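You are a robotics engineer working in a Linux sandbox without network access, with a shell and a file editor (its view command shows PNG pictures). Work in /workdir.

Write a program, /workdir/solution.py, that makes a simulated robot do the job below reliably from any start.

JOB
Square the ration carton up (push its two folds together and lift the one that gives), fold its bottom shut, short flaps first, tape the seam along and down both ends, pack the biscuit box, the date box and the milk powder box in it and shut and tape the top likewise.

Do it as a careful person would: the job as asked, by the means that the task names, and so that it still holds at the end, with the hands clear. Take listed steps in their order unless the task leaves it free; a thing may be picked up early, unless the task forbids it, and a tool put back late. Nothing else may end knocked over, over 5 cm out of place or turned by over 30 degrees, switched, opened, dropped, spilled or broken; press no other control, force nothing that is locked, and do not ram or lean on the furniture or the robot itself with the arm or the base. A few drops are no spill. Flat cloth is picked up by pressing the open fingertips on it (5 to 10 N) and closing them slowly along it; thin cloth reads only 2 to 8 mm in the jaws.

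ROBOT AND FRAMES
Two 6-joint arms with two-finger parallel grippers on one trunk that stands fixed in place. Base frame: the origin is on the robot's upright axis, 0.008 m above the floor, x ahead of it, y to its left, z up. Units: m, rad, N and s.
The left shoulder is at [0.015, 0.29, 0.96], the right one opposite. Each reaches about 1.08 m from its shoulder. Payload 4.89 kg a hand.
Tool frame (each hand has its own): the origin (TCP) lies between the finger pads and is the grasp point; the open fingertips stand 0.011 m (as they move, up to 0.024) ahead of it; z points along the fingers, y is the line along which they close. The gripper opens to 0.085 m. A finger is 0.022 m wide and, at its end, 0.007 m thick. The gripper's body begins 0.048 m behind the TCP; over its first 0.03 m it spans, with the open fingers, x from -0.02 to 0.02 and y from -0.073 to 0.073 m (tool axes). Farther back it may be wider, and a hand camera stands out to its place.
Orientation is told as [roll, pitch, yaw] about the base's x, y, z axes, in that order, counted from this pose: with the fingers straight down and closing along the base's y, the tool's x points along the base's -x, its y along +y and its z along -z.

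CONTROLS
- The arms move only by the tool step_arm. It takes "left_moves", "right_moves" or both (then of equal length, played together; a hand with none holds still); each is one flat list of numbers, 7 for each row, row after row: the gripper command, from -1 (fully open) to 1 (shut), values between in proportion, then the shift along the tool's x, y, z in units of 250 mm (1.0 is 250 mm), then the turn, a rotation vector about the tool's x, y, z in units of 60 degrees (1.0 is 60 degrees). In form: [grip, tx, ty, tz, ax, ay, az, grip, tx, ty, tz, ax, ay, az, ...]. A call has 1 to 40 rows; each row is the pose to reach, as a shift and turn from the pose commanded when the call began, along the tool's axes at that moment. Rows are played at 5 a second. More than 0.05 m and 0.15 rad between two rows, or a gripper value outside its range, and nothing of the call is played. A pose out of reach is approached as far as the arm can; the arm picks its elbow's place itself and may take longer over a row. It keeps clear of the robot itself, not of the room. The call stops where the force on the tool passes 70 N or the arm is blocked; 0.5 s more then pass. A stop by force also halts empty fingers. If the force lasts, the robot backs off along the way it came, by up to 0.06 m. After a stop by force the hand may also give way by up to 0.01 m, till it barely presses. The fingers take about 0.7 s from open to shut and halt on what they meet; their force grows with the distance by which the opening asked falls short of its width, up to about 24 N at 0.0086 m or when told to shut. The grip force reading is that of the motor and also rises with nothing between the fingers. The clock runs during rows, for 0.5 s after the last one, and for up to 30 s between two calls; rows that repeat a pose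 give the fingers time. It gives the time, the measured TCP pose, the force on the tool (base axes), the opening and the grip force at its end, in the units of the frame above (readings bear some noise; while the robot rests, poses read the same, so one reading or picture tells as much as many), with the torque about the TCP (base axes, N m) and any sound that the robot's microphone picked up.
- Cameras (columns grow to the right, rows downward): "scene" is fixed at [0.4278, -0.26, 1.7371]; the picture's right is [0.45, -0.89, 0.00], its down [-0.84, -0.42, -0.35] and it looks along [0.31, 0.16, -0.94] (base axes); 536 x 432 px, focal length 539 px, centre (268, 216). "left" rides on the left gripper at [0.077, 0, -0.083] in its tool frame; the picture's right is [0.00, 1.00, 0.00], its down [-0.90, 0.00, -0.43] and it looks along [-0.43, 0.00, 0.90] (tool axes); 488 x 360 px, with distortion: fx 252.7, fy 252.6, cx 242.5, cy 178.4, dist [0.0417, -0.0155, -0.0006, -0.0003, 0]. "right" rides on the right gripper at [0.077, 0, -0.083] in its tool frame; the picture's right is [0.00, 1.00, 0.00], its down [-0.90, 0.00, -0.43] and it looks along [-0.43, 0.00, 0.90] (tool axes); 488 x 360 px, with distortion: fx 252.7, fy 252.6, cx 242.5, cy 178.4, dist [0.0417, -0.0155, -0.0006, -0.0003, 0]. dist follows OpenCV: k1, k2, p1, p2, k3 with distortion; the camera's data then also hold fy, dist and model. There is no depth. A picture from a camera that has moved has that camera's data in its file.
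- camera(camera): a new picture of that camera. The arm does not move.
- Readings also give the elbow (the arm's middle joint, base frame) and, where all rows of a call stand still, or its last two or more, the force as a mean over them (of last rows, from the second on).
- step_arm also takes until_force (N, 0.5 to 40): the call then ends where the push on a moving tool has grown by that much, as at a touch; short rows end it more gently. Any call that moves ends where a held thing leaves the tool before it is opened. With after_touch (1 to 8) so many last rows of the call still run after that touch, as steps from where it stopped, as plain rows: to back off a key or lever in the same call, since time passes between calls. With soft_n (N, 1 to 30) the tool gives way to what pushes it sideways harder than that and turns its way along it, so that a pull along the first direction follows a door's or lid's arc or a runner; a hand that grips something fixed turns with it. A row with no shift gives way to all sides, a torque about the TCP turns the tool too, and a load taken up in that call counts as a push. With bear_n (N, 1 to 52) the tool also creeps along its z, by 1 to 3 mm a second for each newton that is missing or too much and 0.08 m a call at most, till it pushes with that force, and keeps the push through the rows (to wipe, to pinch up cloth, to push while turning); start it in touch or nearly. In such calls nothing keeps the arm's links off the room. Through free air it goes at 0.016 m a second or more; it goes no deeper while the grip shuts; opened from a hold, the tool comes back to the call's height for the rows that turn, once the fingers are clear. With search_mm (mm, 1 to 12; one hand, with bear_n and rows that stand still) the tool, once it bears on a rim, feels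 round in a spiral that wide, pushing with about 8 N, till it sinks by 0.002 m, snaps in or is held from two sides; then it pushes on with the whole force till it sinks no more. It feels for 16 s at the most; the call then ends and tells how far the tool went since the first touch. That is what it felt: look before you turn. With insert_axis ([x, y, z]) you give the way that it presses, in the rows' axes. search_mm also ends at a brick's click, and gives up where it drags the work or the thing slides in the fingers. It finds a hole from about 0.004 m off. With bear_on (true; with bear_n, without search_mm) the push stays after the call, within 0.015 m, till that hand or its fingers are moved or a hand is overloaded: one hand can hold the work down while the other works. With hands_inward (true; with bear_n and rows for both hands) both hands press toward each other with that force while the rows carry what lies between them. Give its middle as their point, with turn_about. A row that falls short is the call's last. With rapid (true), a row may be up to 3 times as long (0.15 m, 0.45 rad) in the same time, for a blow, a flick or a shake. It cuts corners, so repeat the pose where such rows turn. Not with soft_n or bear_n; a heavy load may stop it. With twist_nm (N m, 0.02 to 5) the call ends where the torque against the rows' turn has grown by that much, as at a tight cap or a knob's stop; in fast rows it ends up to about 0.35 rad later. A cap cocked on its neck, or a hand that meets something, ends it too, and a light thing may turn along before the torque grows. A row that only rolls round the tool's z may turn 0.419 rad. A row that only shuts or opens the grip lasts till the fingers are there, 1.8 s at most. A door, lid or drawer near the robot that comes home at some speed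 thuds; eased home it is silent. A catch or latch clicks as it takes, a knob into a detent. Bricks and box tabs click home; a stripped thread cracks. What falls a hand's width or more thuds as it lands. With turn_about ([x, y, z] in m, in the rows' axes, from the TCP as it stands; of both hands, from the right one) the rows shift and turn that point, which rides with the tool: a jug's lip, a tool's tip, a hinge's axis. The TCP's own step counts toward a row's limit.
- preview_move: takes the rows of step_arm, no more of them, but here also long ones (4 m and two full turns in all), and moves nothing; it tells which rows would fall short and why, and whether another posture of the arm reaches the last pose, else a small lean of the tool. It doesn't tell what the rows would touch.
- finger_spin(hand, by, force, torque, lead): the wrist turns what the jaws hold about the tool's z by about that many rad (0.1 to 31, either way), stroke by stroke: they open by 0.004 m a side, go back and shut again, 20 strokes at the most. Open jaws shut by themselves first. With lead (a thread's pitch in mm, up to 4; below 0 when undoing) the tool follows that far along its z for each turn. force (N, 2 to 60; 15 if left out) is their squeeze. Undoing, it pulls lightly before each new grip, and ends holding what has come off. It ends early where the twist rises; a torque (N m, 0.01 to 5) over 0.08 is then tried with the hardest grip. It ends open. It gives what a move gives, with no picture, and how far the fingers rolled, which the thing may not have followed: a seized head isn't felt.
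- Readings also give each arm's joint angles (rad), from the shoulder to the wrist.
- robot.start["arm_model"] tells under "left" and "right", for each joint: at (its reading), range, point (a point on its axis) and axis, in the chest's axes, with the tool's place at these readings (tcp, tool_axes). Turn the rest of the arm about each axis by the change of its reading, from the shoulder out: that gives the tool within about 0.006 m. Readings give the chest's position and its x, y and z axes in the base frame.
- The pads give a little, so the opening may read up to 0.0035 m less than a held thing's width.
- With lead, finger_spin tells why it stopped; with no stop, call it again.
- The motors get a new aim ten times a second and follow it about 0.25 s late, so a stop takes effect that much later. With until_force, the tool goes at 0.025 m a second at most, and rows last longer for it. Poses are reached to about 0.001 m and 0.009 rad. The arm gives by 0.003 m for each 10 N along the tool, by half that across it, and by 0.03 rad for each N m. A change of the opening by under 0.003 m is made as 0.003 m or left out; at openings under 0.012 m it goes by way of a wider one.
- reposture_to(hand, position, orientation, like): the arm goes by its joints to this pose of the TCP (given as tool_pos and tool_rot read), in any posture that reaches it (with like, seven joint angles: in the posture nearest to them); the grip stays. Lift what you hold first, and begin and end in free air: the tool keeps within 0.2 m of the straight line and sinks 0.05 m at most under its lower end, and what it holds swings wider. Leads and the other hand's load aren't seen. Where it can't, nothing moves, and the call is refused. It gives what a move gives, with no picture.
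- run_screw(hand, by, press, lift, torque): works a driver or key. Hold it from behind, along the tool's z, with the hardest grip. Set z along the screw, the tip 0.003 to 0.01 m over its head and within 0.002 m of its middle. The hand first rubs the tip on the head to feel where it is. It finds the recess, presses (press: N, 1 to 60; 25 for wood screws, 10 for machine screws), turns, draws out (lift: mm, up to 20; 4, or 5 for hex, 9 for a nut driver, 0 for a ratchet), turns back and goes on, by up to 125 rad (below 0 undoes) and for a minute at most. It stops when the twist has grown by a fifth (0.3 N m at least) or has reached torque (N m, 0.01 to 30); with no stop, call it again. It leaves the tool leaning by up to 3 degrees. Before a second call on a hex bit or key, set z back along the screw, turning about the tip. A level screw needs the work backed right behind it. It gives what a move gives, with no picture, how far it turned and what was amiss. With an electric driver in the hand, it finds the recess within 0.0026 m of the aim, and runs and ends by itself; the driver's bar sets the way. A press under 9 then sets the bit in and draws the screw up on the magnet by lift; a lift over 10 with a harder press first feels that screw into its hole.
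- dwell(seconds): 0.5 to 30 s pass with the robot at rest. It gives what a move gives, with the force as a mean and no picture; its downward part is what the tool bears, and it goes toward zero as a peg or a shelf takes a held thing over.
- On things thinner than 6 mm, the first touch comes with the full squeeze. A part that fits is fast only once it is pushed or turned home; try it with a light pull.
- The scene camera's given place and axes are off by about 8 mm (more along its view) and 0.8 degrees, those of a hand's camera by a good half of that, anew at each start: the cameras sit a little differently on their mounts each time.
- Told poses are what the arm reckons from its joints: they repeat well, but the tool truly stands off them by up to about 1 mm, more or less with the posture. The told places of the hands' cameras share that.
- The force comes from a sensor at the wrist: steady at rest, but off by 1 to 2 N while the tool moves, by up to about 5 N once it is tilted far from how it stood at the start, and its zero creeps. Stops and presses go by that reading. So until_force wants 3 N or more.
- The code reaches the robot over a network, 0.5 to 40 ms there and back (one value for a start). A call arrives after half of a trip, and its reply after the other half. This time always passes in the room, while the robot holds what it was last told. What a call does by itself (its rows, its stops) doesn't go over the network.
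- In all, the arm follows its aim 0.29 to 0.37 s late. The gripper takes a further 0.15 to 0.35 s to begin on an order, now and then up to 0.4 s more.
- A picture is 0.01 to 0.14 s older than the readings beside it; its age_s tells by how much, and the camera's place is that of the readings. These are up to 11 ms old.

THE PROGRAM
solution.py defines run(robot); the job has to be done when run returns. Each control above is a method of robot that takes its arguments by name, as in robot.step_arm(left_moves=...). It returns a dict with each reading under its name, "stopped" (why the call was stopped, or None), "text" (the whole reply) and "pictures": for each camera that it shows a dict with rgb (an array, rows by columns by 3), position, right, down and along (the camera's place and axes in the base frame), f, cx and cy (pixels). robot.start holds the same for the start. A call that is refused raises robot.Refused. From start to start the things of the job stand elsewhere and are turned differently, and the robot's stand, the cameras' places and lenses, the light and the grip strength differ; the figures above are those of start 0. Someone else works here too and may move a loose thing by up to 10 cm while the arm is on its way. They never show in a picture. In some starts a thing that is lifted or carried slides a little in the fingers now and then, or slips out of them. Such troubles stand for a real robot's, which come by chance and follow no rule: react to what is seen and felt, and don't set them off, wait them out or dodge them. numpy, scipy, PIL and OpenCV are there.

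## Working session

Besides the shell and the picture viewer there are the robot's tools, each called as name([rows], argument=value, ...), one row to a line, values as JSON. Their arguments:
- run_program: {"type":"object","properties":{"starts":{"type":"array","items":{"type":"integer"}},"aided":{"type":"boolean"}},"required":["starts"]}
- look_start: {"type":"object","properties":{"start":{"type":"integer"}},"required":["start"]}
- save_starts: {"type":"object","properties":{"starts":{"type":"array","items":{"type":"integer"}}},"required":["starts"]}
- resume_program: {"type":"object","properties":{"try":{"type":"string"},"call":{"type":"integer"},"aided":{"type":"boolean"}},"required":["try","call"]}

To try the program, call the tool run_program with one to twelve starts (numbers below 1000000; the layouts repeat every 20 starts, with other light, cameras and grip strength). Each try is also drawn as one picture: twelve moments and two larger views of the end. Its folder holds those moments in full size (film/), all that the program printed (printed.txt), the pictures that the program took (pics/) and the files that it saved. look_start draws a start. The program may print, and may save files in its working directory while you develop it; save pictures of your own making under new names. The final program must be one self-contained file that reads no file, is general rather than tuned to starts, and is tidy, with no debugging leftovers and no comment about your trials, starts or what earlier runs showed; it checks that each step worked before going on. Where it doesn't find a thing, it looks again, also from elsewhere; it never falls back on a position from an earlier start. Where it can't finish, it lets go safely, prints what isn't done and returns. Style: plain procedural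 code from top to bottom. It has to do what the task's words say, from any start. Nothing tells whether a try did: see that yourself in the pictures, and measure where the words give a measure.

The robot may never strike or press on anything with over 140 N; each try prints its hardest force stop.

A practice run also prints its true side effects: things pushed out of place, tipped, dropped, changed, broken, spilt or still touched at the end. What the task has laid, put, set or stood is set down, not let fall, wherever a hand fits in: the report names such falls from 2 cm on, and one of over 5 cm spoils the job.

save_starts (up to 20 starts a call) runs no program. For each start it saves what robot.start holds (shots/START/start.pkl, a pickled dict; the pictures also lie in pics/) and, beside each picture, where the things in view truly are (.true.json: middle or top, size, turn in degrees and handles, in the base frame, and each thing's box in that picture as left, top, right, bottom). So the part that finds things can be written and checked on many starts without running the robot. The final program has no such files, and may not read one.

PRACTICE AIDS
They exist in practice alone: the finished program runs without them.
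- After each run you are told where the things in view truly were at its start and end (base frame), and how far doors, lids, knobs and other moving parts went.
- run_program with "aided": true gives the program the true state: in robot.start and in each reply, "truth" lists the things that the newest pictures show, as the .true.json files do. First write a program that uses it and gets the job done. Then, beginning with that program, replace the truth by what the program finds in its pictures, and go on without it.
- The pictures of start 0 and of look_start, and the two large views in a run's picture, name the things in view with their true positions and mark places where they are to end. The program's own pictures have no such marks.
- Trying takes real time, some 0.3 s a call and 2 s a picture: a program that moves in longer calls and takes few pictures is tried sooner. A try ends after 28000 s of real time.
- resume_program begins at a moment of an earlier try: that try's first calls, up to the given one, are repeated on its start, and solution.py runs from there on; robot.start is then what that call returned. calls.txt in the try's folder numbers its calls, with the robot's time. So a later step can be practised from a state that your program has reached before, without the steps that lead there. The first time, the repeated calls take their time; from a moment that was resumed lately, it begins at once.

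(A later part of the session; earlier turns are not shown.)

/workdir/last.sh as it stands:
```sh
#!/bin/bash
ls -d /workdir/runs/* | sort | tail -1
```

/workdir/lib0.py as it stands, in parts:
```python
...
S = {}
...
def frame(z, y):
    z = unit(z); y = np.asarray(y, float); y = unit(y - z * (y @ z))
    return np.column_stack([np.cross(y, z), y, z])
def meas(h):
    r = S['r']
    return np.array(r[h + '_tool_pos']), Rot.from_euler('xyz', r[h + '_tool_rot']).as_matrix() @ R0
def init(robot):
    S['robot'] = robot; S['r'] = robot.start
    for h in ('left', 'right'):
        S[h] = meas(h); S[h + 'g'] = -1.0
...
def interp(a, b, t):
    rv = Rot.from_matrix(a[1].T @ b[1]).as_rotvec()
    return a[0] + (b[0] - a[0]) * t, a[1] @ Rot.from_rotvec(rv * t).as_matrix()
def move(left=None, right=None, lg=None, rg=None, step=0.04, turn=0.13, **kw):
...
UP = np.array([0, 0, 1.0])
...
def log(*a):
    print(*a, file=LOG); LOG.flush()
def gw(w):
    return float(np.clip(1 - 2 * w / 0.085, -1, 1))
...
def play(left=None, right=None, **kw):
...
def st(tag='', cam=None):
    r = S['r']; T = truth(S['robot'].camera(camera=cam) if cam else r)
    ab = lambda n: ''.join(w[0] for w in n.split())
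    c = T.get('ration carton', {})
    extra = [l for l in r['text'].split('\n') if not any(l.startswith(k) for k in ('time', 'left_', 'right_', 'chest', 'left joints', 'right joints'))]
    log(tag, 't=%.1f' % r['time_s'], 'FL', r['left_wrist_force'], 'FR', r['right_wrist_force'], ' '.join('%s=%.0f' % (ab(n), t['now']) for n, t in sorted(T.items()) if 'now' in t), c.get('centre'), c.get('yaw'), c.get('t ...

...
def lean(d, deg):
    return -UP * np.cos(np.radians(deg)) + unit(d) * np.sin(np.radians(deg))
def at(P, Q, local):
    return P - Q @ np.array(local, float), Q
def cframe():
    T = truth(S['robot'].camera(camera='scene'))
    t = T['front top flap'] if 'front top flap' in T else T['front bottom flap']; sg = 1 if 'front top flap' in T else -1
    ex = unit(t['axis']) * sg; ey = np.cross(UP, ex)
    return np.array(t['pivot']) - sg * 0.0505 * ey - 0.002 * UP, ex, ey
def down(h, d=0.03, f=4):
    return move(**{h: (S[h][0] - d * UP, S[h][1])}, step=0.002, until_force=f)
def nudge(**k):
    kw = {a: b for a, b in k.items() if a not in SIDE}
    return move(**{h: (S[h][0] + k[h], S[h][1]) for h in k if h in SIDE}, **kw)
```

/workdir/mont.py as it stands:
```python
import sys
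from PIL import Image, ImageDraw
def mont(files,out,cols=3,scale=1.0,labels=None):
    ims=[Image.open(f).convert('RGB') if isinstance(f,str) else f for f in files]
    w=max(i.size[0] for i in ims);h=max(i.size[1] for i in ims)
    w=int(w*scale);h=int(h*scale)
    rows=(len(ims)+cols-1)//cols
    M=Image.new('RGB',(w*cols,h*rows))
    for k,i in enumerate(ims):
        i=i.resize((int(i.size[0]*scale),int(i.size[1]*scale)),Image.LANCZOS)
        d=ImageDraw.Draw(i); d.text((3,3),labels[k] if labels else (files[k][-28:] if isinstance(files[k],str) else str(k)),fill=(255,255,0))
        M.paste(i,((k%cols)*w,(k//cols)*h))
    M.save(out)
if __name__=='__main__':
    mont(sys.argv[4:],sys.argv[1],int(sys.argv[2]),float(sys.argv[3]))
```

View /workdir/v/a.png

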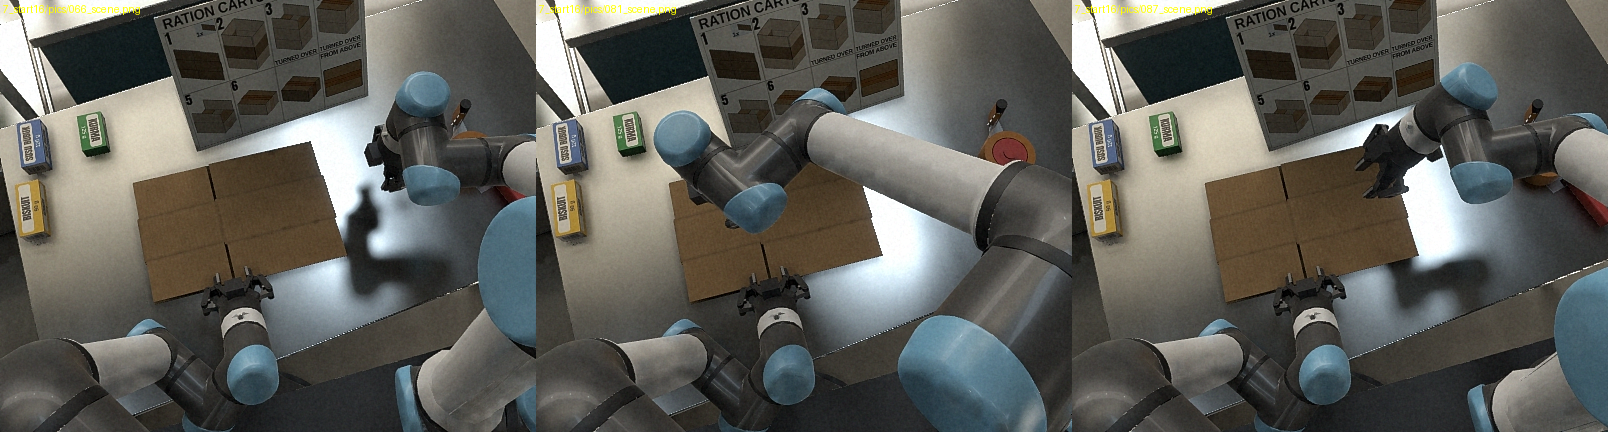

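```bash
cd /workdir && ls && cat lib0.py && cat e5.py
```

```text
e1.py
e2.py
e3.py
e4.py
e5.py
last.sh
lib0.py
log.txt
mont.py
ortho.py
pics
runs
shots
sl.sh
solution.py
start0
v
import numpy as np, cv2, json
from scipy.spatial.transform import Rotation as Rot, Slerp
R0 = np.diag([-1.0, 1.0, -1.0])
S = {}
def unit(v):
    v = np.asarray(v, float); return v / np.linalg.norm(v)
def frame(z, y):
    z = unit(z); y = np.asarray(y, float); y = unit(y - z * (y @ z))
    return np.column_stack([np.cross(y, z), y, z])
def meas(h):
    r = S['r']
    return np.array(r[h + '_tool_pos']), Rot.from_euler('xyz', r[h + '_tool_rot']).as_matrix() @ R0
def init(robot):
    S['robot'] = robot; S['r'] = robot.start
    for h in ('left', 'right'):
        S[h] = meas(h); S[h + 'g'] = -1.0
def rows_for(h, poses, grips):
    p0, Q0 = S[h]; out = []
    for (p, Q), g in zip(poses, grips):
        out += [float(g)] + list(Q0.T @ (p - p0) / 0.25) + list(Rot.from_matrix(Q0.T @ Q).as_rotvec() / np.radians(60))
    return [float(x) for x in out]
def interp(a, b, t):
    rv = Rot.from_matrix(a[1].T @ b[1]).as_rotvec()
    return a[0] + (b[0] - a[0]) * t, a[1] @ Rot.from_rotvec(rv * t).as_matrix()
def move(left=None, right=None, lg=None, rg=None, step=0.04, turn=0.13, **kw):
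    tg = {'left': left, 'right': right}; gs = {'left': lg, 'right': rg}
    hs = [h for h in tg if tg[h] is not None or gs[h] is not None]
    n = 1
    for h in hs:
        if tg[h] is None: tg[h] = S[h]
        tg[h] = (np.array(tg[h][0], float), tg[h][1])
        if gs[h] is not None: S[h + 'g'] = gs[h]
        n = max(n, int(np.ceil(np.linalg.norm(tg[h][0] - S[h][0]) / step)), int(np.ceil(Rot.from_matrix(S[h][1].T @ tg[h][1]).magnitude() / turn)))
    path = {h: [interp(S[h], tg[h], (i + 1) / n) for i in range(n)] for h in hs}
    for k in range(0, n, 40):
        a = {h + '_moves': rows_for(h, path[h][k:k + 40], [S[h + 'g']] * 40) for h in hs}
        S['r'] = r = S['robot'].step_arm(**a, **kw)
        for h in hs: S[h] = path[h][k:k + 40][-1]
        if r['stopped'] or 'out of reach' in r['text']:
            log('STOP', str(r['stopped'])[:90])
            for h in hs: S[h] = meas(h)
            break
    for h in hs:
        e = np.linalg.norm(meas(h)[0] - S[h][0])
        if e > 0.01: log('off', h, e, r[h+'_wrist_force'], r[h+'_joint angles'])
    return r
def lookpose(target, along, dist, right):
    # camera looks along `along` at target from dist
    a = unit(along); rr = np.asarray(right, float); rr = unit(rr - a * (rr @ a))
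    d = np.cross(a, rr)
    C = np.column_stack([rr, d, a]); Ct = np.column_stack([[0, 1, 0], unit([-0.903, 0, -0.429]), unit([-0.429, 0, 0.903])])
    Q = C @ Ct.T
    return np.asarray(target) - a * dist - Q @ np.array([0.077, 0, -0.083]), Q
np.set_printoptions(precision=4, suppress=True, linewidth=200)
UP = np.array([0, 0, 1.0])
LOG = open('log.txt', 'w')
def log(*a):
    print(*a, file=LOG); LOG.flush()
def gw(w):
    return float(np.clip(1 - 2 * w / 0.085, -1, 1))
def rot(axis, deg):
    return Rot.from_rotvec(unit(axis) * np.radians(deg)).as_matrix()
def play(left=None, right=None, **kw):
    path = {h: p for h, p in (('left', left), ('right', right)) if p is not None}
    n = len(list(path.values())[0])
    for k in range(0, n, 40):
        a = {h + '_moves': rows_for(h, path[h][k:k + 40], [S[h + 'g']] * 40) for h in path}
        S['r'] = r = S['robot'].step_arm(**a, **kw)
        for h in path: S[h] = path[h][k:k + 40][-1]
        if r['stopped'] or 'out of reach' in r['text']:
            log('STOP', r['stopped'])
            for h in path: S[h] = meas(h)
            break
    return r
def truth(r=None):
    return {t['name'].replace('ration carton ', ''): t for t in (r or S['r']).get('truth', [])}
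def st(tag='', cam=None):
    r = S['r']; T = truth(S['robot'].camera(camera=cam) if cam else r)
    ab = lambda n: ''.join(w[0] for w in n.split())
    c = T.get('ration carton', {})
    extra = [l for l in r['text'].split('\n') if not any(l.startswith(k) for k in ('time', 'left_', 'right_', 'chest', 'left joints', 'right joints'))]
    log(tag, 't=%.1f' % r['time_s'], 'FL', r['left_wrist_force'], 'FR', r['right_wrist_force'], ' '.join('%s=%.0f' % (ab(n), t['now']) for n, t in sorted(T.items()) if 'now' in t), c.get('centre'), c.get('yaw'), c.get('tilt'), [e[:150] for e in extra if 'as much as' not in e] or '')

def yawv(d):
    return np.array([np.cos(np.radians(d)), np.sin(np.radians(d)), 0])
def shift_box(name, to, yaw):
    t = truth(S['robot'].start)[name]; p = np.array(t['centre']) + 0.008 * UP
    y = yawv(t['yaw'] + 90); y = y if y[1] > 0 else -y
    Q = frame(-UP, y)
    move(left=(p + 0.1 * UP, Q), lg=-1); move(left=(p, Q), step=0.02)
    r = move(lg=gw(t['size'][1] - 0.003)); log('grip', r['left_grip_width'], r['left_gripper_force'])
    move(left=(p + 0.1 * UP, Q)); Q = frame(-UP, yawv(yaw + 90)); p = np.array([to[0], to[1], p[2]])
    r = move(left=(p + 0.1 * UP, Q)); log('grip', r['left_grip_width'], r['left_gripper_force'], r['left_wrist_force']); move(left=(p, Q), step=0.02); move(lg=-1); move(left=(p + 0.15 * UP, Q))
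SIDE = {'left': -1.0, 'right': 1.0}
LIM = np.array([[-2.967, 2.967], [-1.658, 1.954], [0.035, 2.862], [-1.151, 4.764], [-2.967, 2.967], [-3.054, 3.054]])
def ik(h, p, Q):
    sg = SIDE[h]; z = Q[:, 2]
    W = p - 0.242 * z - np.array([0.06, -0.42 * sg, 0.96])
    rho = np.hypot(W[0], W[1])
    if rho < 0.14: return None
    th = np.arctan2(W[1], W[0]) - sg * np.arcsin(0.134 / rho)
    e = np.array([np.cos(th), np.sin(th), 0]); n = np.array([-e[1], e[0], 0])
    q5 = np.arccos(np.clip(sg * (z @ n), -1, 1))
    a = unit(np.cross(z, n))
    V = W - 0.1 * a; r, hgt = V @ e, V[2]
    c = (r * r + hgt * hgt - 0.425 ** 2 - 0.392 ** 2) / (2 * 0.425 * 0.392)
    if abs(c) > 1: return None
    q3 = np.arccos(c); q2 = np.arctan2(r, hgt) - np.arctan2(0.392 * np.sin(q3), 0.425 + 0.392 * c)
    q4 = (q2 + q3 + np.arctan2(a[2], a @ e) + 1.33) % (2 * np.pi) - 1.33
    q6 = sg * np.arctan2(np.cross(-a, Q[:, 0]) @ z, -a @ Q[:, 0])
    return np.array([sg * th, q2, q3, q4, q5, q6])
def travel(h, p1, Q1, step=0.04):
    p0, Q0 = S[h]; qa = ik(h, p0, Q0)[5]; qb = ik(h, p1, Q1)[5]
    ax = np.cross(Q0[:, 2], Q1[:, 2]); ang = np.arctan2(np.linalg.norm(ax), Q0[:, 2] @ Q1[:, 2]); ax = ax / (np.linalg.norm(ax) + 1e-12)
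    n = int(np.ceil(max(np.linalg.norm(p1 - p0) / step, 1)))
    while True:
        path = []
        for t in np.linspace(0, 1, n + 1):
            p = p0 + (p1 - p0) * t; Q = Rot.from_rotvec(ax * ang * t).as_matrix() @ Q0
            d = SIDE[h] * (qa + (qb - qa) * t - ik(h, p, Q)[5])
            path.append((p, Q @ Rot.from_rotvec([0, 0, d]).as_matrix()))
        if max(Rot.from_matrix(a[1].T @ b[1]).magnitude() for a, b in zip(path, path[1:])) < 0.14: break
        n += 1
    return play(**{h: path[1:]})
def lean(d, deg):
    return -UP * np.cos(np.radians(deg)) + unit(d) * np.sin(np.radians(deg))
def at(P, Q, local):
    return P - Q @ np.array(local, float), Q
def cframe():
    T = truth(S['robot'].camera(camera='scene'))
    t = T['front top flap'] if 'front top flap' in T else T['front bottom flap']; sg = 1 if 'front top flap' in T else -1
    ex = unit(t['axis']) * sg; ey = np.cross(UP, ex)
    return np.array(t['pivot']) - sg * 0.0505 * ey - 0.002 * UP, ex, ey
def down(h, d=0.03, f=4):
    return move(**{h: (S[h][0] - d * UP, S[h][1])}, step=0.002, until_force=f)
def nudge(**k):
    kw = {a: b for a, b in k.items() if a not in SIDE}
    return move(**{h: (S[h][0] + k[h], S[h][1]) for h in k if h in SIDE}, **kw)
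def run(robot):
    init(robot)
    shift_box('milk powder box', (0.80, 0.33), 0); shift_box('date box', (0.80, 0.2), 0); shift_box('biscuit box', (0.65, 0.35), 0)
    c, ex, ey = cframe()
    Q = frame(-UP, ey); QR = frame(-UP, -ey)
    move(left=(c - 0.07 * ex + 0.1 * UP, Q), right=(c + 0.2 * ex + 0.1 * UP, QR), lg=gw(0.05), rg=gw(0.05))
    nudge(left=-0.06 * UP, right=-0.055 * UP); down('left'); down('right'); nudge(left=-0.002 * UP, right=-0.002 * UP); st('press')
    z = [S[h][0][2] - c[2] for h in SIDE]
    c = np.array([0.55, -0.08, c[2]]); ex = yawv(-90); ey = yawv(0); Q = frame(-UP, ey); QR = frame(-UP, -ey)
    move(left=(c - 0.07 * ex + z[0] * UP, Q), right=(c + 0.2 * ex + z[1] * UP, QR), step=0.01); st('dragged')
    nudge(left=0.03 * UP, right=0.03 * UP)
    move(left=(c - 0.145 * ex + 0.07 * UP, Q), right=(c + 0.315 * ex + 0.07 * UP, QR))
    c, ex, ey = cframe(); log(c, ex)
    QL = frame(lean(ex, 18), ey); QR = frame(-UP, -ey)
    move(left=at(c - 0.126 * ex + 0.015 * UP, QL, [-0.011, 0, 0.022]), right=at(c + 0.297 * ex + 0.008 * UP, QR, [-0.011, 0, 0.022]), step=0.02)
    down('left'); down('right'); nudge(left=0.0007 * UP + 0.006 * ex, right=0.001 * UP)
    nudge(right=-0.03 * ex, step=0.002, until_force=5); st('touch')
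    p0 = meas('right')[0]
    arc = lambda a: np.cos(np.radians(a)) * ex + np.sin(np.radians(a)) * UP
    nudge(right=-0.02 * ex, step=0.002); st('pushed')
    def pose(a):
        return p0 + 0.17 * (arc(a) - arc(2.5)) - ex * np.interp(a, [6, 30], [0.02, 0.0]), QR
    play(right=[pose(a) for a in np.linspace(2.5, 10, 20)]); st('10')
    play(right=[pose(a) for a in np.linspace(10, 70, 30)]); st('70')
    play(right=[pose(a) for a in np.linspace(70, 85, 10)]); st('85')
    play(right=[pose(a) for a in np.linspace(85, 32, 20)]); st('32')
    nudge(left=0.03 * UP - 0.02 * ex, right=0.02 * ex - 0.03 * UP, step=0.004); st('free', 'scene')
    c, ex, ey = cframe()
    QL = frame(lean(ey, 45), -ex)
    nudge(left=0.08 * UP - 0.2 * ey)
    move(left=at(c - 0.17 * ey + 0.05 * ex + 0.06 * UP, QL, [0.011, 0, 0.022]))
    move(left=at(c - 0.124 * ey + 0.05 * ex + 0.012 * UP, QL, [0.011, 0, 0.022]), step=0.01); st('in')
    down('left'); nudge(left=-0.004 * UP); st('pinned', 'scene')
    def pose(a):
        Q = frame(lean(-ex, np.interp(a, [20, 90, 150], [40, 25, -20])), -ey)
        return at(c + 0.12 * ex + 0.0035 * UP + np.interp(a, [20, 70], [0.165, 0.15]) * arc(a) + 0.0035 * arc(a - 90), Q, [-0.011, 0, 0.022])
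    p, Q = pose(10); move(right=(p + 0.04 * ex, Q), step=0.01); move(right=(p, Q), step=0.01); st('under')
    play(right=[pose(a) for a in np.linspace(10, 90, 30)]); st('90')
    for top, back in [(120, 55), (135, 65)]:
        play(right=[pose(a) for a in np.linspace(90, top, 15)]); st('top %d' % top)
        play(right=[pose(a) for a in np.linspace(top, back, 20)]); st('back')
        play(right=[pose(a) for a in np.linspace(back, 90, 10)]); st('90')
    play(right=[pose(a) for a in np.linspace(90, 135, 15)]); st('top', 'scene')
    S['r'] = robot.dwell(seconds=20); st('dwelt')
    play(right=[pose(a) for a in np.linspace(top, back, 20)]); st('back')
    S['r'] = robot.dwell(seconds=20); st('dwelt', 'scene')
```

```bash
cd /workdir && cat runs/017_start16/calls.txt | cut -c1-160 | head -100; cat runs/017_start16/log.txt | head -80; cat sl.sh; cat e3.py; cat shots/16/pics/*scene.true.json
```

```text
1 1.9 s step_arm
2 3.5 s step_arm
3 5.0 s step_arm
4 6.2 s step_arm
5 8.7 s step_arm
6 10.3 s step_arm
7 11.8 s step_arm
8 13.2 s step_arm
9 16.4 s step_arm
10 18.1 s step_arm
11 19.5 s step_arm
12 20.8 s step_arm
13 23.6 s step_arm
14 25.3 s step_arm
15 26.7 s step_arm
16 28.2 s step_arm
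17 31.6 s step_arm
18 33.3 s step_arm
19 34.5 s step_arm
20 35.8 s step_arm
21 38.6 s step_arm
22 40.3 s step_arm
23 41.7 s step_arm
24 43.2 s step_arm
25 43.2 s camera
26 46.6 s step_arm
27 47.6 s step_arm
28 49.6 s step_arm
29 51.7 s step_arm
30 52.6 s step_arm
31 56.8 s step_arm
32 57.7 s step_arm
33 58.9 s step_arm
34 59.0 s camera
35 60.2 s step_arm
36 62.1 s step_arm
37 64.0 s step_arm
38 64.9 s step_arm
39 67.2 s step_arm
40 70.1 s step_arm
41 74.7 s step_arm
42 81.4 s step_arm
43 84.0 s step_arm
44 88.7 s step_arm
45 91.3 s step_arm
46 91.3 s camera
47 91.4 s camera
48 93.2 s step_arm
49 96.6 s step_arm
50 98.7 s step_arm
51 99.9 s step_arm
52 100.7 s step_arm
53 100.8 s camera
54 102.8 s step_arm
55 104.3 s step_arm
56 110.9 s step_arm
57 114.5 s step_arm
58 119.2 s step_arm
59 121.8 s step_arm
60 125.5 s step_arm
61 130.1 s step_arm
62 132.8 s step_arm
63 136.4 s step_arm
64 136.5 s camera
65 157.0 s dwell
66 161.6 s step_arm
67 182.2 s dwell
68 182.2 s camera
grip 0.0512 5.6
grip 0.0512 5.6 [-0.2, 0.1, -1.3]
grip 0.0536 7.0
grip 0.0536 6.7 [-0.5, 0.0, -1.0]
grip 0.0491 4.8
grip 0.0491 4.7 [0.1, 0.7, -0.7]
STOP stopped in row 7 (left hand): the force on the tool changed by as much as was asked; the c
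STOP stopped in row 8 (right hand): the force on the tool changed by as much as was asked; the 
press t=52.6 FL [-0.9, 1.3, 4.7] FR [0.7, -1.0, 5.3] bbf=0 btf=0 bw=178 fbf=0 ftf=0 lbf=0 ltf=0 lw=2 [0.419, -0.167, 0.742] -84.0 0 
dragged t=56.8 FL [-0.7, 0.0, 2.3] FR [-1.4, -2.9, 6.5] bbf=0 btf=0 bw=178 fbf=0 ftf=0 lbf=0 ltf=0 lw=2 [0.526, -0.087, 0.742] -90.0 0 
[ 0.5265 -0.0865  0.74  ] [-0.01 -1.    0.  ]
STOP stopped in row 7 (left hand): the force on the tool changed by as much as was asked; the c
STOP stopped in row 7 (right hand): the force on the tool changed by as much as was asked; the 
STOP stopped in row 9 (right hand): the force on the tool changed by as much as was asked; the 
touch t=67.2 FL [-1.2, 2.3, 1.2] FR [-0.1, -0.2, 0.3] bbf=0 btf=0 bw=178 fbf=0 ftf=0 lbf=0 ltf=0 lw=2 [0.526, -0.079, 0.742] -90.0 0 
pushed t=70.1 FL [-1.0, 10.5, 8.0] FR [-0.6, -13.7, 0.3] bbf=0 btf=0 bw=178 fbf=0 ftf=0 lbf=0 ltf=0 lw=2 [0.527, -0.065, 0.742] -90.0 0 
10 t=74.7 FL [-0.9, 11.0, 8.8] FR [-0.7, -6.0, -0.4] bbf=0 btf=0 bw=178 fbf=0 ftf=0 lbf=0 ltf=0 lw=2 [0.527, -0.064, 0.749] -90.0 3 
70 t=81.4 FL [-0.8, 8.8, 7.1] FR [-0.1, -10.5, 2.5] bbf=0 btf=0 bw=178 fbf=0 ftf=0 lbf=0 ltf=0 lw=2 [0.528, 0.005, 0.787] -90.0 22 
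85 t=84.0 FL [-2.0, 30.5, 20.9] FR [-0.2, -42.2, 10.6] bbf=0 btf=0 bw=178 fbf=-1 ftf=-1 lbf=1 ltf=1 lw=2 [0.528, 0.034, 0.792] -90.0 24 
32 t=88.7 FL [-0.6, 1.9, 5.1] FR [-0.5, 0.3, 0.4] bbf=0 btf=0 bw=178 fbf=1 ftf=1 lbf=-1 ltf=-1 lw=2 [0.527, 0.022, 0.742] -91.0 0 
free t=91.3 FL [-0.8, 0.9, 0.0] FR [-0.4, 0.0, 0.4] bbf=0 btf=0 bw=178 fbf=1 ftf=1 lbf=-1 ltf=-1 lw=2 [0.527, 0.022, 0.742] -91.0 0 
in t=98.7 FL [1.3, 0.1, 2.1] FR [-1.0, 0.1, 0.2] bbf=0 btf=0 bw=178 fbf=1 ftf=1 lbf=-1 ltf=-1 lw=2 [0.527, 0.022, 0.742] -91.0 0 
STOP stopped in row 3 (left hand): the force on the tool changed by as much as was asked; the c
pinned t=100.7 FL [0.7, 1.2, 10.9] FR [-0.7, 0.2, 0.1] bbf=0 btf=0 bw=178 fbf=0 ftf=1 lbf=0 ltf=-1 lw=2 [0.527, 0.022, 0.742] -91.0 0 
under t=104.3 FL [0.7, 0.7, 11.1] FR [0.7, -0.6, -0.3] bbf=0 btf=0 bw=178 fbf=0 ftf=1 lbf=0 ltf=-1 lw=2 [0.527, 0.022, 0.742] -91.0 0 
90 t=110.9 FL [0.8, 0.6, 10.9] FR [-0.3, -1.1, -0.1] bbf=0 btf=0 bw=178 fbf=0 ftf=1 lbf=0 ltf=-1 lw=2 [0.527, 0.022, 0.742] -91.0 0 
top 120 t=114.5 FL [0.2, 0.2, 11.5] FR [0.0, -0.3, 0.6] bbf=0 btf=0 bw=178 fbf=0 ftf=1 lbf=0 ltf=-1 lw=2 [0.527, 0.022, 0.742] -91.0 0 
back t=119.2 FL [0.3, 1.3, 11.7] FR [0.0, -0.4, -0.3] bbf=0 btf=0 bw=178 fbf=0 ftf=1 lbf=0 ltf=-1 lw=2 [0.527, 0.022, 0.742] -91.0 0 
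90 t=121.8 FL [1.0, 0.5, 11.3] FR [0.0, -0.1, -0.1] bbf=0 btf=0 bw=178 fbf=0 ftf=1 lbf=0 ltf=-1 lw=2 [0.527, 0.022, 0.742] -91.0 0 
top 135 t=125.5 FL [0.1, 0.3, 11.7] FR [-0.5, -0.2, 0.4] bbf=0 btf=0 bw=178 fbf=0 ftf=1 lbf=0 ltf=-1 lw=2 [0.527, 0.022, 0.742] -91.0 0 
back t=130.1 FL [0.7, 1.2, 11.5] FR [0.3, -0.5, 0.1] bbf=0 btf=0 bw=178 fbf=0 ftf=1 lbf=0 ltf=-1 lw=2 [0.527, 0.022, 0.742] -91.0 0 
90 t=132.8 FL [0.4, 0.3, 11.3] FR [0.1, -0.2, 0.3] bbf=0 btf=0 bw=178 fbf=0 ftf=1 lbf=0 ltf=-1 lw=2 [0.527, 0.022, 0.742] -91.0 0 
top t=136.4 FL [0.4, 0.9, 11.4] FR [-0.7, -0.2, 0.5] bbf=0 btf=0 bw=178 fbf=0 ftf=1 lbf=0 ltf=-1 lw=2 [0.527, 0.022, 0.742] -91.0 0 
dwelt t=157.0 FL [0.7, 0.7, 11.6] FR [-0.7, -0.3, 0.5] bbf=0 btf=0 bw=178 fbf=0 ftf=1 lbf=0 ltf=-1 lw=2 [0.527, 0.022, 0.742] -91.0 0 
back t=161.6 FL [0.5, 0.7, 11.6] FR [0.8, 0.5, 0.5] bbf=0 btf=0 bw=178 fbf=0 ftf=1 lbf=0 ltf=-1 lw=2 [0.527, 0.022, 0.742] -91.0 0 
dwelt t=182.2 FL [0.5, 0.7, 11.7] FR [0.9, 0.6, 0.3] bbf=0 btf=0 bw=178 fbf=0 ftf=1 lbf=0 ltf=-1 lw=2 [0.527, 0.022, 0.742] -91.0 0 
#!/bin/bash
d=$(/workdir/last.sh); cut -c1-${2:-230} $d/log.txt | sed -E 's/ [a-z]{2}f=-?0//g' | grep -v 'STOP stopped in row.*as much as'; [ -n "$1" ] && python3 mont.py v/a.png 3 1 $(ls $d/pics/*.png | grep -v 000_ | tail -$1)
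def run(robot):
    init(robot)
    T = truth()
    c = np.array(T['ration carton']['centre']); ex = np.array(T['back wall']['pivot']) - c; ex[2] = 0; ex = unit(ex); ey = np.cross(UP, ex)
    c[2] = T['ration carton']['foot_top_z'][0]
    g = T['red tape gun']; u = yawv(g['yaw']); v = np.cross(UP, u); G = np.column_stack([u, v, UP])
    roller = np.array(g['centre']) + G @ [0.1415, -0.0505, 0]
    t = np.radians(48)
    Qg = frame([np.sin(t), 0, -np.cos(t)], [0, -1, 0]); pg = np.array([-0.192, 0.033, 0.003])
    def hand(p, G): return p + G @ pg, G @ Qg
    p, Q = hand(roller, G)
    move(rg=gw(0.05)); log(ik('right', p, Q))
    r = travel('right', p + 0.12 * UP, Q); log(r['right_joint angles']); st('pre', 'right')
    move(right=(p, Q), step=0.01); st('at')
    r = move(rg=1); log(r['right_grip_width'], r['right_gripper_force'], r['right_ft_torque']); st('shut', 'right')
    r = move(right=(p + 0.25 * UP, Q), step=0.02); log(r['right_grip_width'], r['right_gripper_force'], r['right_ft_torque']); st('lift', 'right')
    log(truth().get('red tape gun'))
    s = -ey
    def gun(phi):
        f = np.radians(phi); u = -np.sin(f) * s - np.cos(f) * UP; v = -np.cos(f) * s + np.sin(f) * UP
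        return np.column_stack([u, v, np.cross(u, v)])
    a = c + 0.1 * ex + 0.04 * ey
    travel('right', *hand(a + 0.08 * UP, gun(10))); r = move(left=(c - 0.06 * ex + 0.1 * UP, frame(rot(ey, -50) @ -UP, -ey))); log(r['right_joint angles'], r['left_joint angles'], r['right_ft_torque']); st('over', 'left')
    log(truth(robot.camera(camera='scene')).get('red tape gun'), a + 0.08 * UP - gun(10) @ [0.1415, -0.0505, 0])
    robot.camera(camera='right')
    move(left=(S['left'][0] - 0.1 * UP, S['left'][1]), until_force=5, step=0.004)
    move(left=(S['left'][0] - 0.004 * UP, S['left'][1])); st('hold')
    move(right=hand(a + 0.01 * UP, gun(10)), until_force=4, step=0.003); st('touch', 'left')
    move(right=(S['right'][0] - 0.002 * UP, S['right'][1])); st('press', 'left')
    for k in range(6):
        r = move(right=(S['right'][0] + 0.01 * s, S['right'][1]), step=0.004); st('pull', 'left' if k in (2, 5) else None); log(r['right_ft_torque'], r['right_grip_width'])
{"time_s": 0.0, "things": [{"name": "ration carton", "centre": [0.419, -0.167, 0.742], "size": [0.24, 0.101, 0.004], "yaw": -85.0, "tilt": 0, "foot_top_z": [0.74, 0.744]}, {"name": "biscuit box", "centre": [0.298, 0.154, 0.758], "size": [0.12, 0.05, 0.036], "yaw": -78.0, "tilt": 0, "foot_top_z": [0.74, 0.776], "box": [119, 326, 190, 379]}, {"name": "ration carton inside", "top": [0.375, -0.171, 0.829], "size": [0.228, 0.158], "yaw": -85.0}, {"name": "date box", "centre": [0.413, 0.021, 0.756], "size": [0.09, 0.054, 0.032], "yaw": 152.0, "tilt": 0, "foot_top_z": [0.74, 0.772], "box": [190, 252, 229, 304]}, {"name": "milk powder box", "centre": [0.532, 0.141, 0.76], "size": [0.11, 0.052, 0.04], "yaw": -12.0, "tilt": 0, "foot_top_z": [0.74, 0.78], "box": [124, 209, 155, 266]}, {"name": "ration carton back top flap",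 "centre": [0.529, -0.327, 0.752], "handles": [[0.563, -0.324, 0.752]], "moves": "turns", "axis": [-0.1, 1.0, 0.0], "pivot": [0.486, -0.331, 0.752], "now": 0.0, "shut_open": [90.0, 0.0], "box": [298, 153, 413, 222]}, {"name": "ration carton back wall", "centre": [0.435, -0.336, 0.752], "moves": "turns", "axis": [-1.0, -0.1, 0.0], "pivot": [0.447, -0.456, 0.75], "now": 178.0, "shut_open": [90.0, 0.0], "box": [311, 186, 435, 268]}, {"name": "red tape gun", "centre": [0.49, -0.603, 0.769], "size": [0.307, 0.125, 0.058], "yaw": 15.0, "tilt": 0, "foot_top_z": [0.74, 0.798], "handles": [[0.405, -0.645, 0.769]], "box": [441, 110, 536, 227]}, {"name": "ration carton back bottom flap", "centre": [0.342, -0.345, 0.752], "handles": [[0.311, -0.387, 0.752]], "moves": "turns", "axis": [0.1, -1.0, 0.0], "pivot": [0.385, -0.341, 0.752], "now": 0.0, "shut_open": [90.0, 0.0], "box": [332, 229, 453, 306]}, {"name": "ration carton front top flap", "centre": [0.512, -0.158, 0.742], "handles": [[0.547, -0.155, 0.742]], "moves": "turns", "axis": [0.1, -1.0, 0.0], "pivot": [0.469, -0.162, 0.742], "now": 0.0, "shut_open": [90.0, 0.0], "box": [224, 189, 312, 225]}, {"name": "leaflet", "centre": [0.819, -0.214, 0.873], "size": [0.42, 0.193, 0.265], "yaw": -85.0, "tilt": 0, "foot_top_z": [0.74, 1.006], "box": [154, 0, 369, 152]}, {"name": "ration carton left top flap", "centre": [0.505, -0.124, 0.749], "handles": [[0.54, -0.12, 0.749]], "moves": "turns", "axis": [-0.1, 0.99, -0.03], "pivot": [0.462, -0.128, 0.749], "now": 0.0, "shut_open": [90.0, 0.0], "box": [224, 190, 310, 252]}, {"name": "ration carton left wall", "centre": [0.416, -0.132, 0.749], "moves": "turns", "axis": [-1.0, -0.1, 0.0], "pivot": [0.424, -0.217, 0.75], "now": 2.0, "shut_open": [90.0, 0.0], "box": [236, 225, 329, 295]}, {"name":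 "ration carton front bottom flap", "centre": [0.326, -0.176, 0.742], "handles": [[0.287, -0.141, 0.742]], "moves": "turns", "axis": [-0.1, 1.0, 0.0], "pivot": [0.369, -0.172, 0.742], "now": 0.0, "shut_open": [90.0, 0.0], "box": [268, 267, 374, 337]}, {"name": "ration carton left bottom flap", "centre": [0.326, -0.141, 0.749], "handles": [[0.294, -0.171, 0.75]], "moves": "turns", "axis": [0.1, -0.99, 0.03], "pivot": [0.369, -0.137, 0.749], "now": 0.0, "shut_open": [90.0, 0.0], "box": [253, 266, 344, 335]}]}
```

View /workdir/start0/pics/000_scene.png

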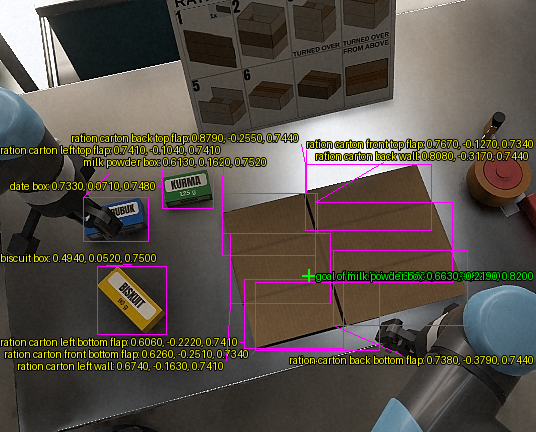

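```bash
cd /workdir && cat e2.py; cat runs/009*/log.txt | cut -c1-220; ls runs
```

```text
def run(robot):
    init(robot)
    S['leftg'] = S['rightg'] = gw(0.04)
    ex = yawv(-84.3); ey = np.cross(UP, ex)
    S['r'] = robot.dwell(seconds=0.5); st('0', 'scene')
    for k in range(8):
        move(right=(S['right'][0] + 0.008 * ex, S['right'][1]), step=0.004); st('k')
    move(left=(S['left'][0] - 0.03 * ex, S['left'][1]), step=0.01); st('k')
    for k in range(4):
        S['r'] = robot.dwell(seconds=10); st('dw')
    st('end', 'scene')
a=3.5 t=40.4 FL [-2.3, 32.1, 7.5] FR [2.8, -32.8, 1.2] bbf=0 btf=0 bw=177 fbf=0 ftf=0 lbf=0 ltf=0 lw=3 [0.418, -0.155, 0.742] -84.0 0 
a=4.5 t=42.0 FL [-2.6, 32.2, 7.2] FR [2.1, -32.3, 1.2] bbf=0 btf=0 bw=176 fbf=0 ftf=0 lbf=0 ltf=0 lw=4 [0.418, -0.155, 0.742] -84.0 0 
a=6.0 t=43.7 FL [-2.5, 32.5, 7.6] FR [2.0, -31.5, 2.0] bbf=0 btf=0 bw=174 fbf=0 ftf=0 lbf=0 ltf=0 lw=6 [0.418, -0.155, 0.742] -84.0 0 
a=8.0 t=45.4 FL [-2.6, 32.1, 6.8] FR [2.0, -28.4, 2.4] bbf=0 btf=0 bw=172 fbf=0 ftf=0 lbf=0 ltf=0 lw=8 [0.418, -0.155, 0.742] -84.0 0 
a=10.0 t=47.0 FL [-2.2, 29.0, 6.0] FR [2.8, -25.4, 2.2] bbf=0 btf=0 bw=170 fbf=0 ftf=0 lbf=0 ltf=0 lw=10 [0.419, -0.156, 0.742] -84.0 0 
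a=14.0 t=48.6 FL [-1.9, 24.2, 4.7] FR [1.0, -20.8, 2.4] bbf=0 btf=0 bw=166 fbf=0 ftf=0 lbf=0 ltf=0 lw=14 [0.419, -0.158, 0.742] -84.0 0 
a=20.0 t=50.3 FL [-1.3, 16.3, 3.5] FR [0.8, -14.1, 3.0] bbf=0 btf=0 bw=160 fbf=0 ftf=0 lbf=0 ltf=0 lw=20 [0.419, -0.161, 0.742] -84.0 0 
a=30.0 t=51.9 FL [-0.6, 6.2, 0.3] FR [0.1, -5.4, 0.2] bbf=0 btf=0 bw=151 fbf=0 ftf=0 lbf=0 ltf=0 lw=29 [0.419, -0.165, 0.743] -85.0 0 
a=40.0 t=53.6 FL [-0.7, 5.4, -0.3] FR [-0.1, -4.6, 1.3] bbf=0 btf=0 bw=140 fbf=0 ftf=0 lbf=0 ltf=0 lw=40 [0.419, -0.166, 0.742] -85.0 0 
a=50.0 t=55.2 FL [-0.6, 5.3, -0.6] FR [-0.5, -4.4, 2.2] bbf=0 btf=0 bw=130 fbf=0 ftf=0 lbf=0 ltf=0 lw=50 [0.419, -0.166, 0.742] -84.0 0 
a=60.0 t=56.9 FL [-0.5, 3.7, -1.2] FR [-0.7, -3.1, 1.4] bbf=0 btf=0 bw=120 fbf=0 ftf=0 lbf=0 ltf=0 lw=60 [0.419, -0.167, 0.742] -85.0 0 
a=70.0 t=58.5 FL [-0.6, 10.1, 1.7] FR [0.6, -8.5, 0.5] bbf=0 btf=0 bw=110 fbf=0 ftf=0 lbf=0 ltf=0 lw=70 [0.419, -0.169, 0.743] -85.0 0 
a=80.0 t=60.2 FL [-1.3, 17.0, 7.0] FR [1.4, -13.4, 3.0] bbf=0 btf=0 bw=86 fbf=0 ftf=0 lbf=0 ltf=0 lw=94 [0.423, -0.211, 0.742] -85.0 0 
end t=60.2 FL [-1.3, 17.0, 7.0] FR [1.4, -13.4, 3.0] bbf=0 btf=0 bw=86 fbf=0 ftf=0 lbf=0 ltf=0 lw=94 rbf=-0 rtf=-0 [0.423, -0.211, 0.742] -85.0 0 
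002_start1
003_start5
004_start3
005_start16
006_start16
007_start16
008_start16
009_start16
010_start16
011_start16
012_start16
013_start16
014_start16
015_start16
016_start16
017_start16
```

```bash
cd /workdir && cat > e6.py <<'EOF'
def run(robot):
    init(robot)
    S['leftg'] = S['rightg'] = gw(0.05)
    c, ex, ey = cframe(); log(c, ex)
    QL = frame(-UP, ey); QR = frame(-UP, -ey)
    move(left=at(c - 0.126 * ex + 0.015 * UP, QL, [-0.011, 0, 0.022]), right=at(c + 0.297 * ex + 0.015 * UP, QR, [-0.011, 0, 0.022]), step=0.02)
    down('left'); down('right'); nudge(left=0.0015 * UP + 0.006 * ex, right=0.0015 * UP)
    nudge(right=-0.03 * ex, step=0.002, until_force=5); st('touch')
    p0 = meas('right')[0]; l0 = meas('left')[0]; tipL = l0 + QL @ [-0.011, 0, 0.022]
    arc = lambda a: np.cos(np.radians(a)) * ex + np.sin(np.radians(a)) * UP
    nudge(right=-0.011 * ex, left=0.011 * ex, step=0.001); st('pushed')
    def pr(a):
        return p0 + 0.17 * (arc(a) - arc(2.5)) - ex * np.interp(a, [6, 30], [0.011, 0.0]), QR
    def pl(a):
        return at(tipL + ex * np.interp(a, [6, 30], [0.011, 0.0]), frame(lean(ex, np.interp(a, [35, 70], [0, 20])), ey), [-0.011, 0, 0.022])
    def go(a, b, n):
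        play(left=[pl(x) for x in np.linspace(a, b, n)], right=[pr(x) for x in np.linspace(a, b, n)]); st(b)
    go(2.5, 10, 20); go(10, 30, 15); go(30, 60, 15); go(60, 80, 10); go(80, 85, 5); go(85, 32, 20)
    nudge(left=0.03 * UP - 0.02 * ex, right=0.02 * ex - 0.03 * UP, step=0.004); st('free', 'scene')
    c, ex, ey = cframe()
    QL = frame(lean(ey, 45), -ex)
    nudge(left=0.08 * UP - 0.2 * ey)
    move(left=at(c - 0.17 * ey + 0.05 * ex + 0.06 * UP, QL, [0.011, 0, 0.022]))
    move(left=at(c - 0.124 * ey + 0.05 * ex + 0.012 * UP, QL, [0.011, 0, 0.022]), step=0.01); st('in')
    down('left'); nudge(left=-0.004 * UP); st('pinned', 'scene')
    def pose(a):
        Q = frame(lean(-ex, np.interp(a, [20, 90, 150], [40, 25, -20])), -ey)
        return at(c + 0.12 * ex + 0.0035 * UP + np.interp(a, [20, 70], [0.165, 0.15]) * arc(a) + 0.0035 * arc(a - 90), Q, [-0.011, 0, 0.022])
    p, Q = pose(10); move(right=(p + 0.04 * ex, Q), step=0.01); move(right=(p, Q), step=0.01); st('under')
    play(right=[pose(a) for a in np.linspace(10, 90, 30)]); st('90')
    for top, back in [(120, 55), (135, 65)]:
        play(right=[pose(a) for a in np.linspace(90, top, 15)]); st('top %d' % top)
        play(right=[pose(a) for a in np.linspace(top, back, 20)]); st('back')
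        play(right=[pose(a) for a in np.linspace(back, 90, 10)]); st('90')
    play(right=[pose(a) for a in np.linspace(90, 135, 15)]); st('top', 'scene')
    S['r'] = robot.dwell(seconds=20); st('dwelt')
    play(right=[pose(a) for a in np.linspace(top, back, 20)]); st('back')
    S['r'] = robot.dwell(seconds=20); st('dwelt', 'scene')
EOF
cat lib0.py e6.py > solution.py
```

```text
(no output)
```

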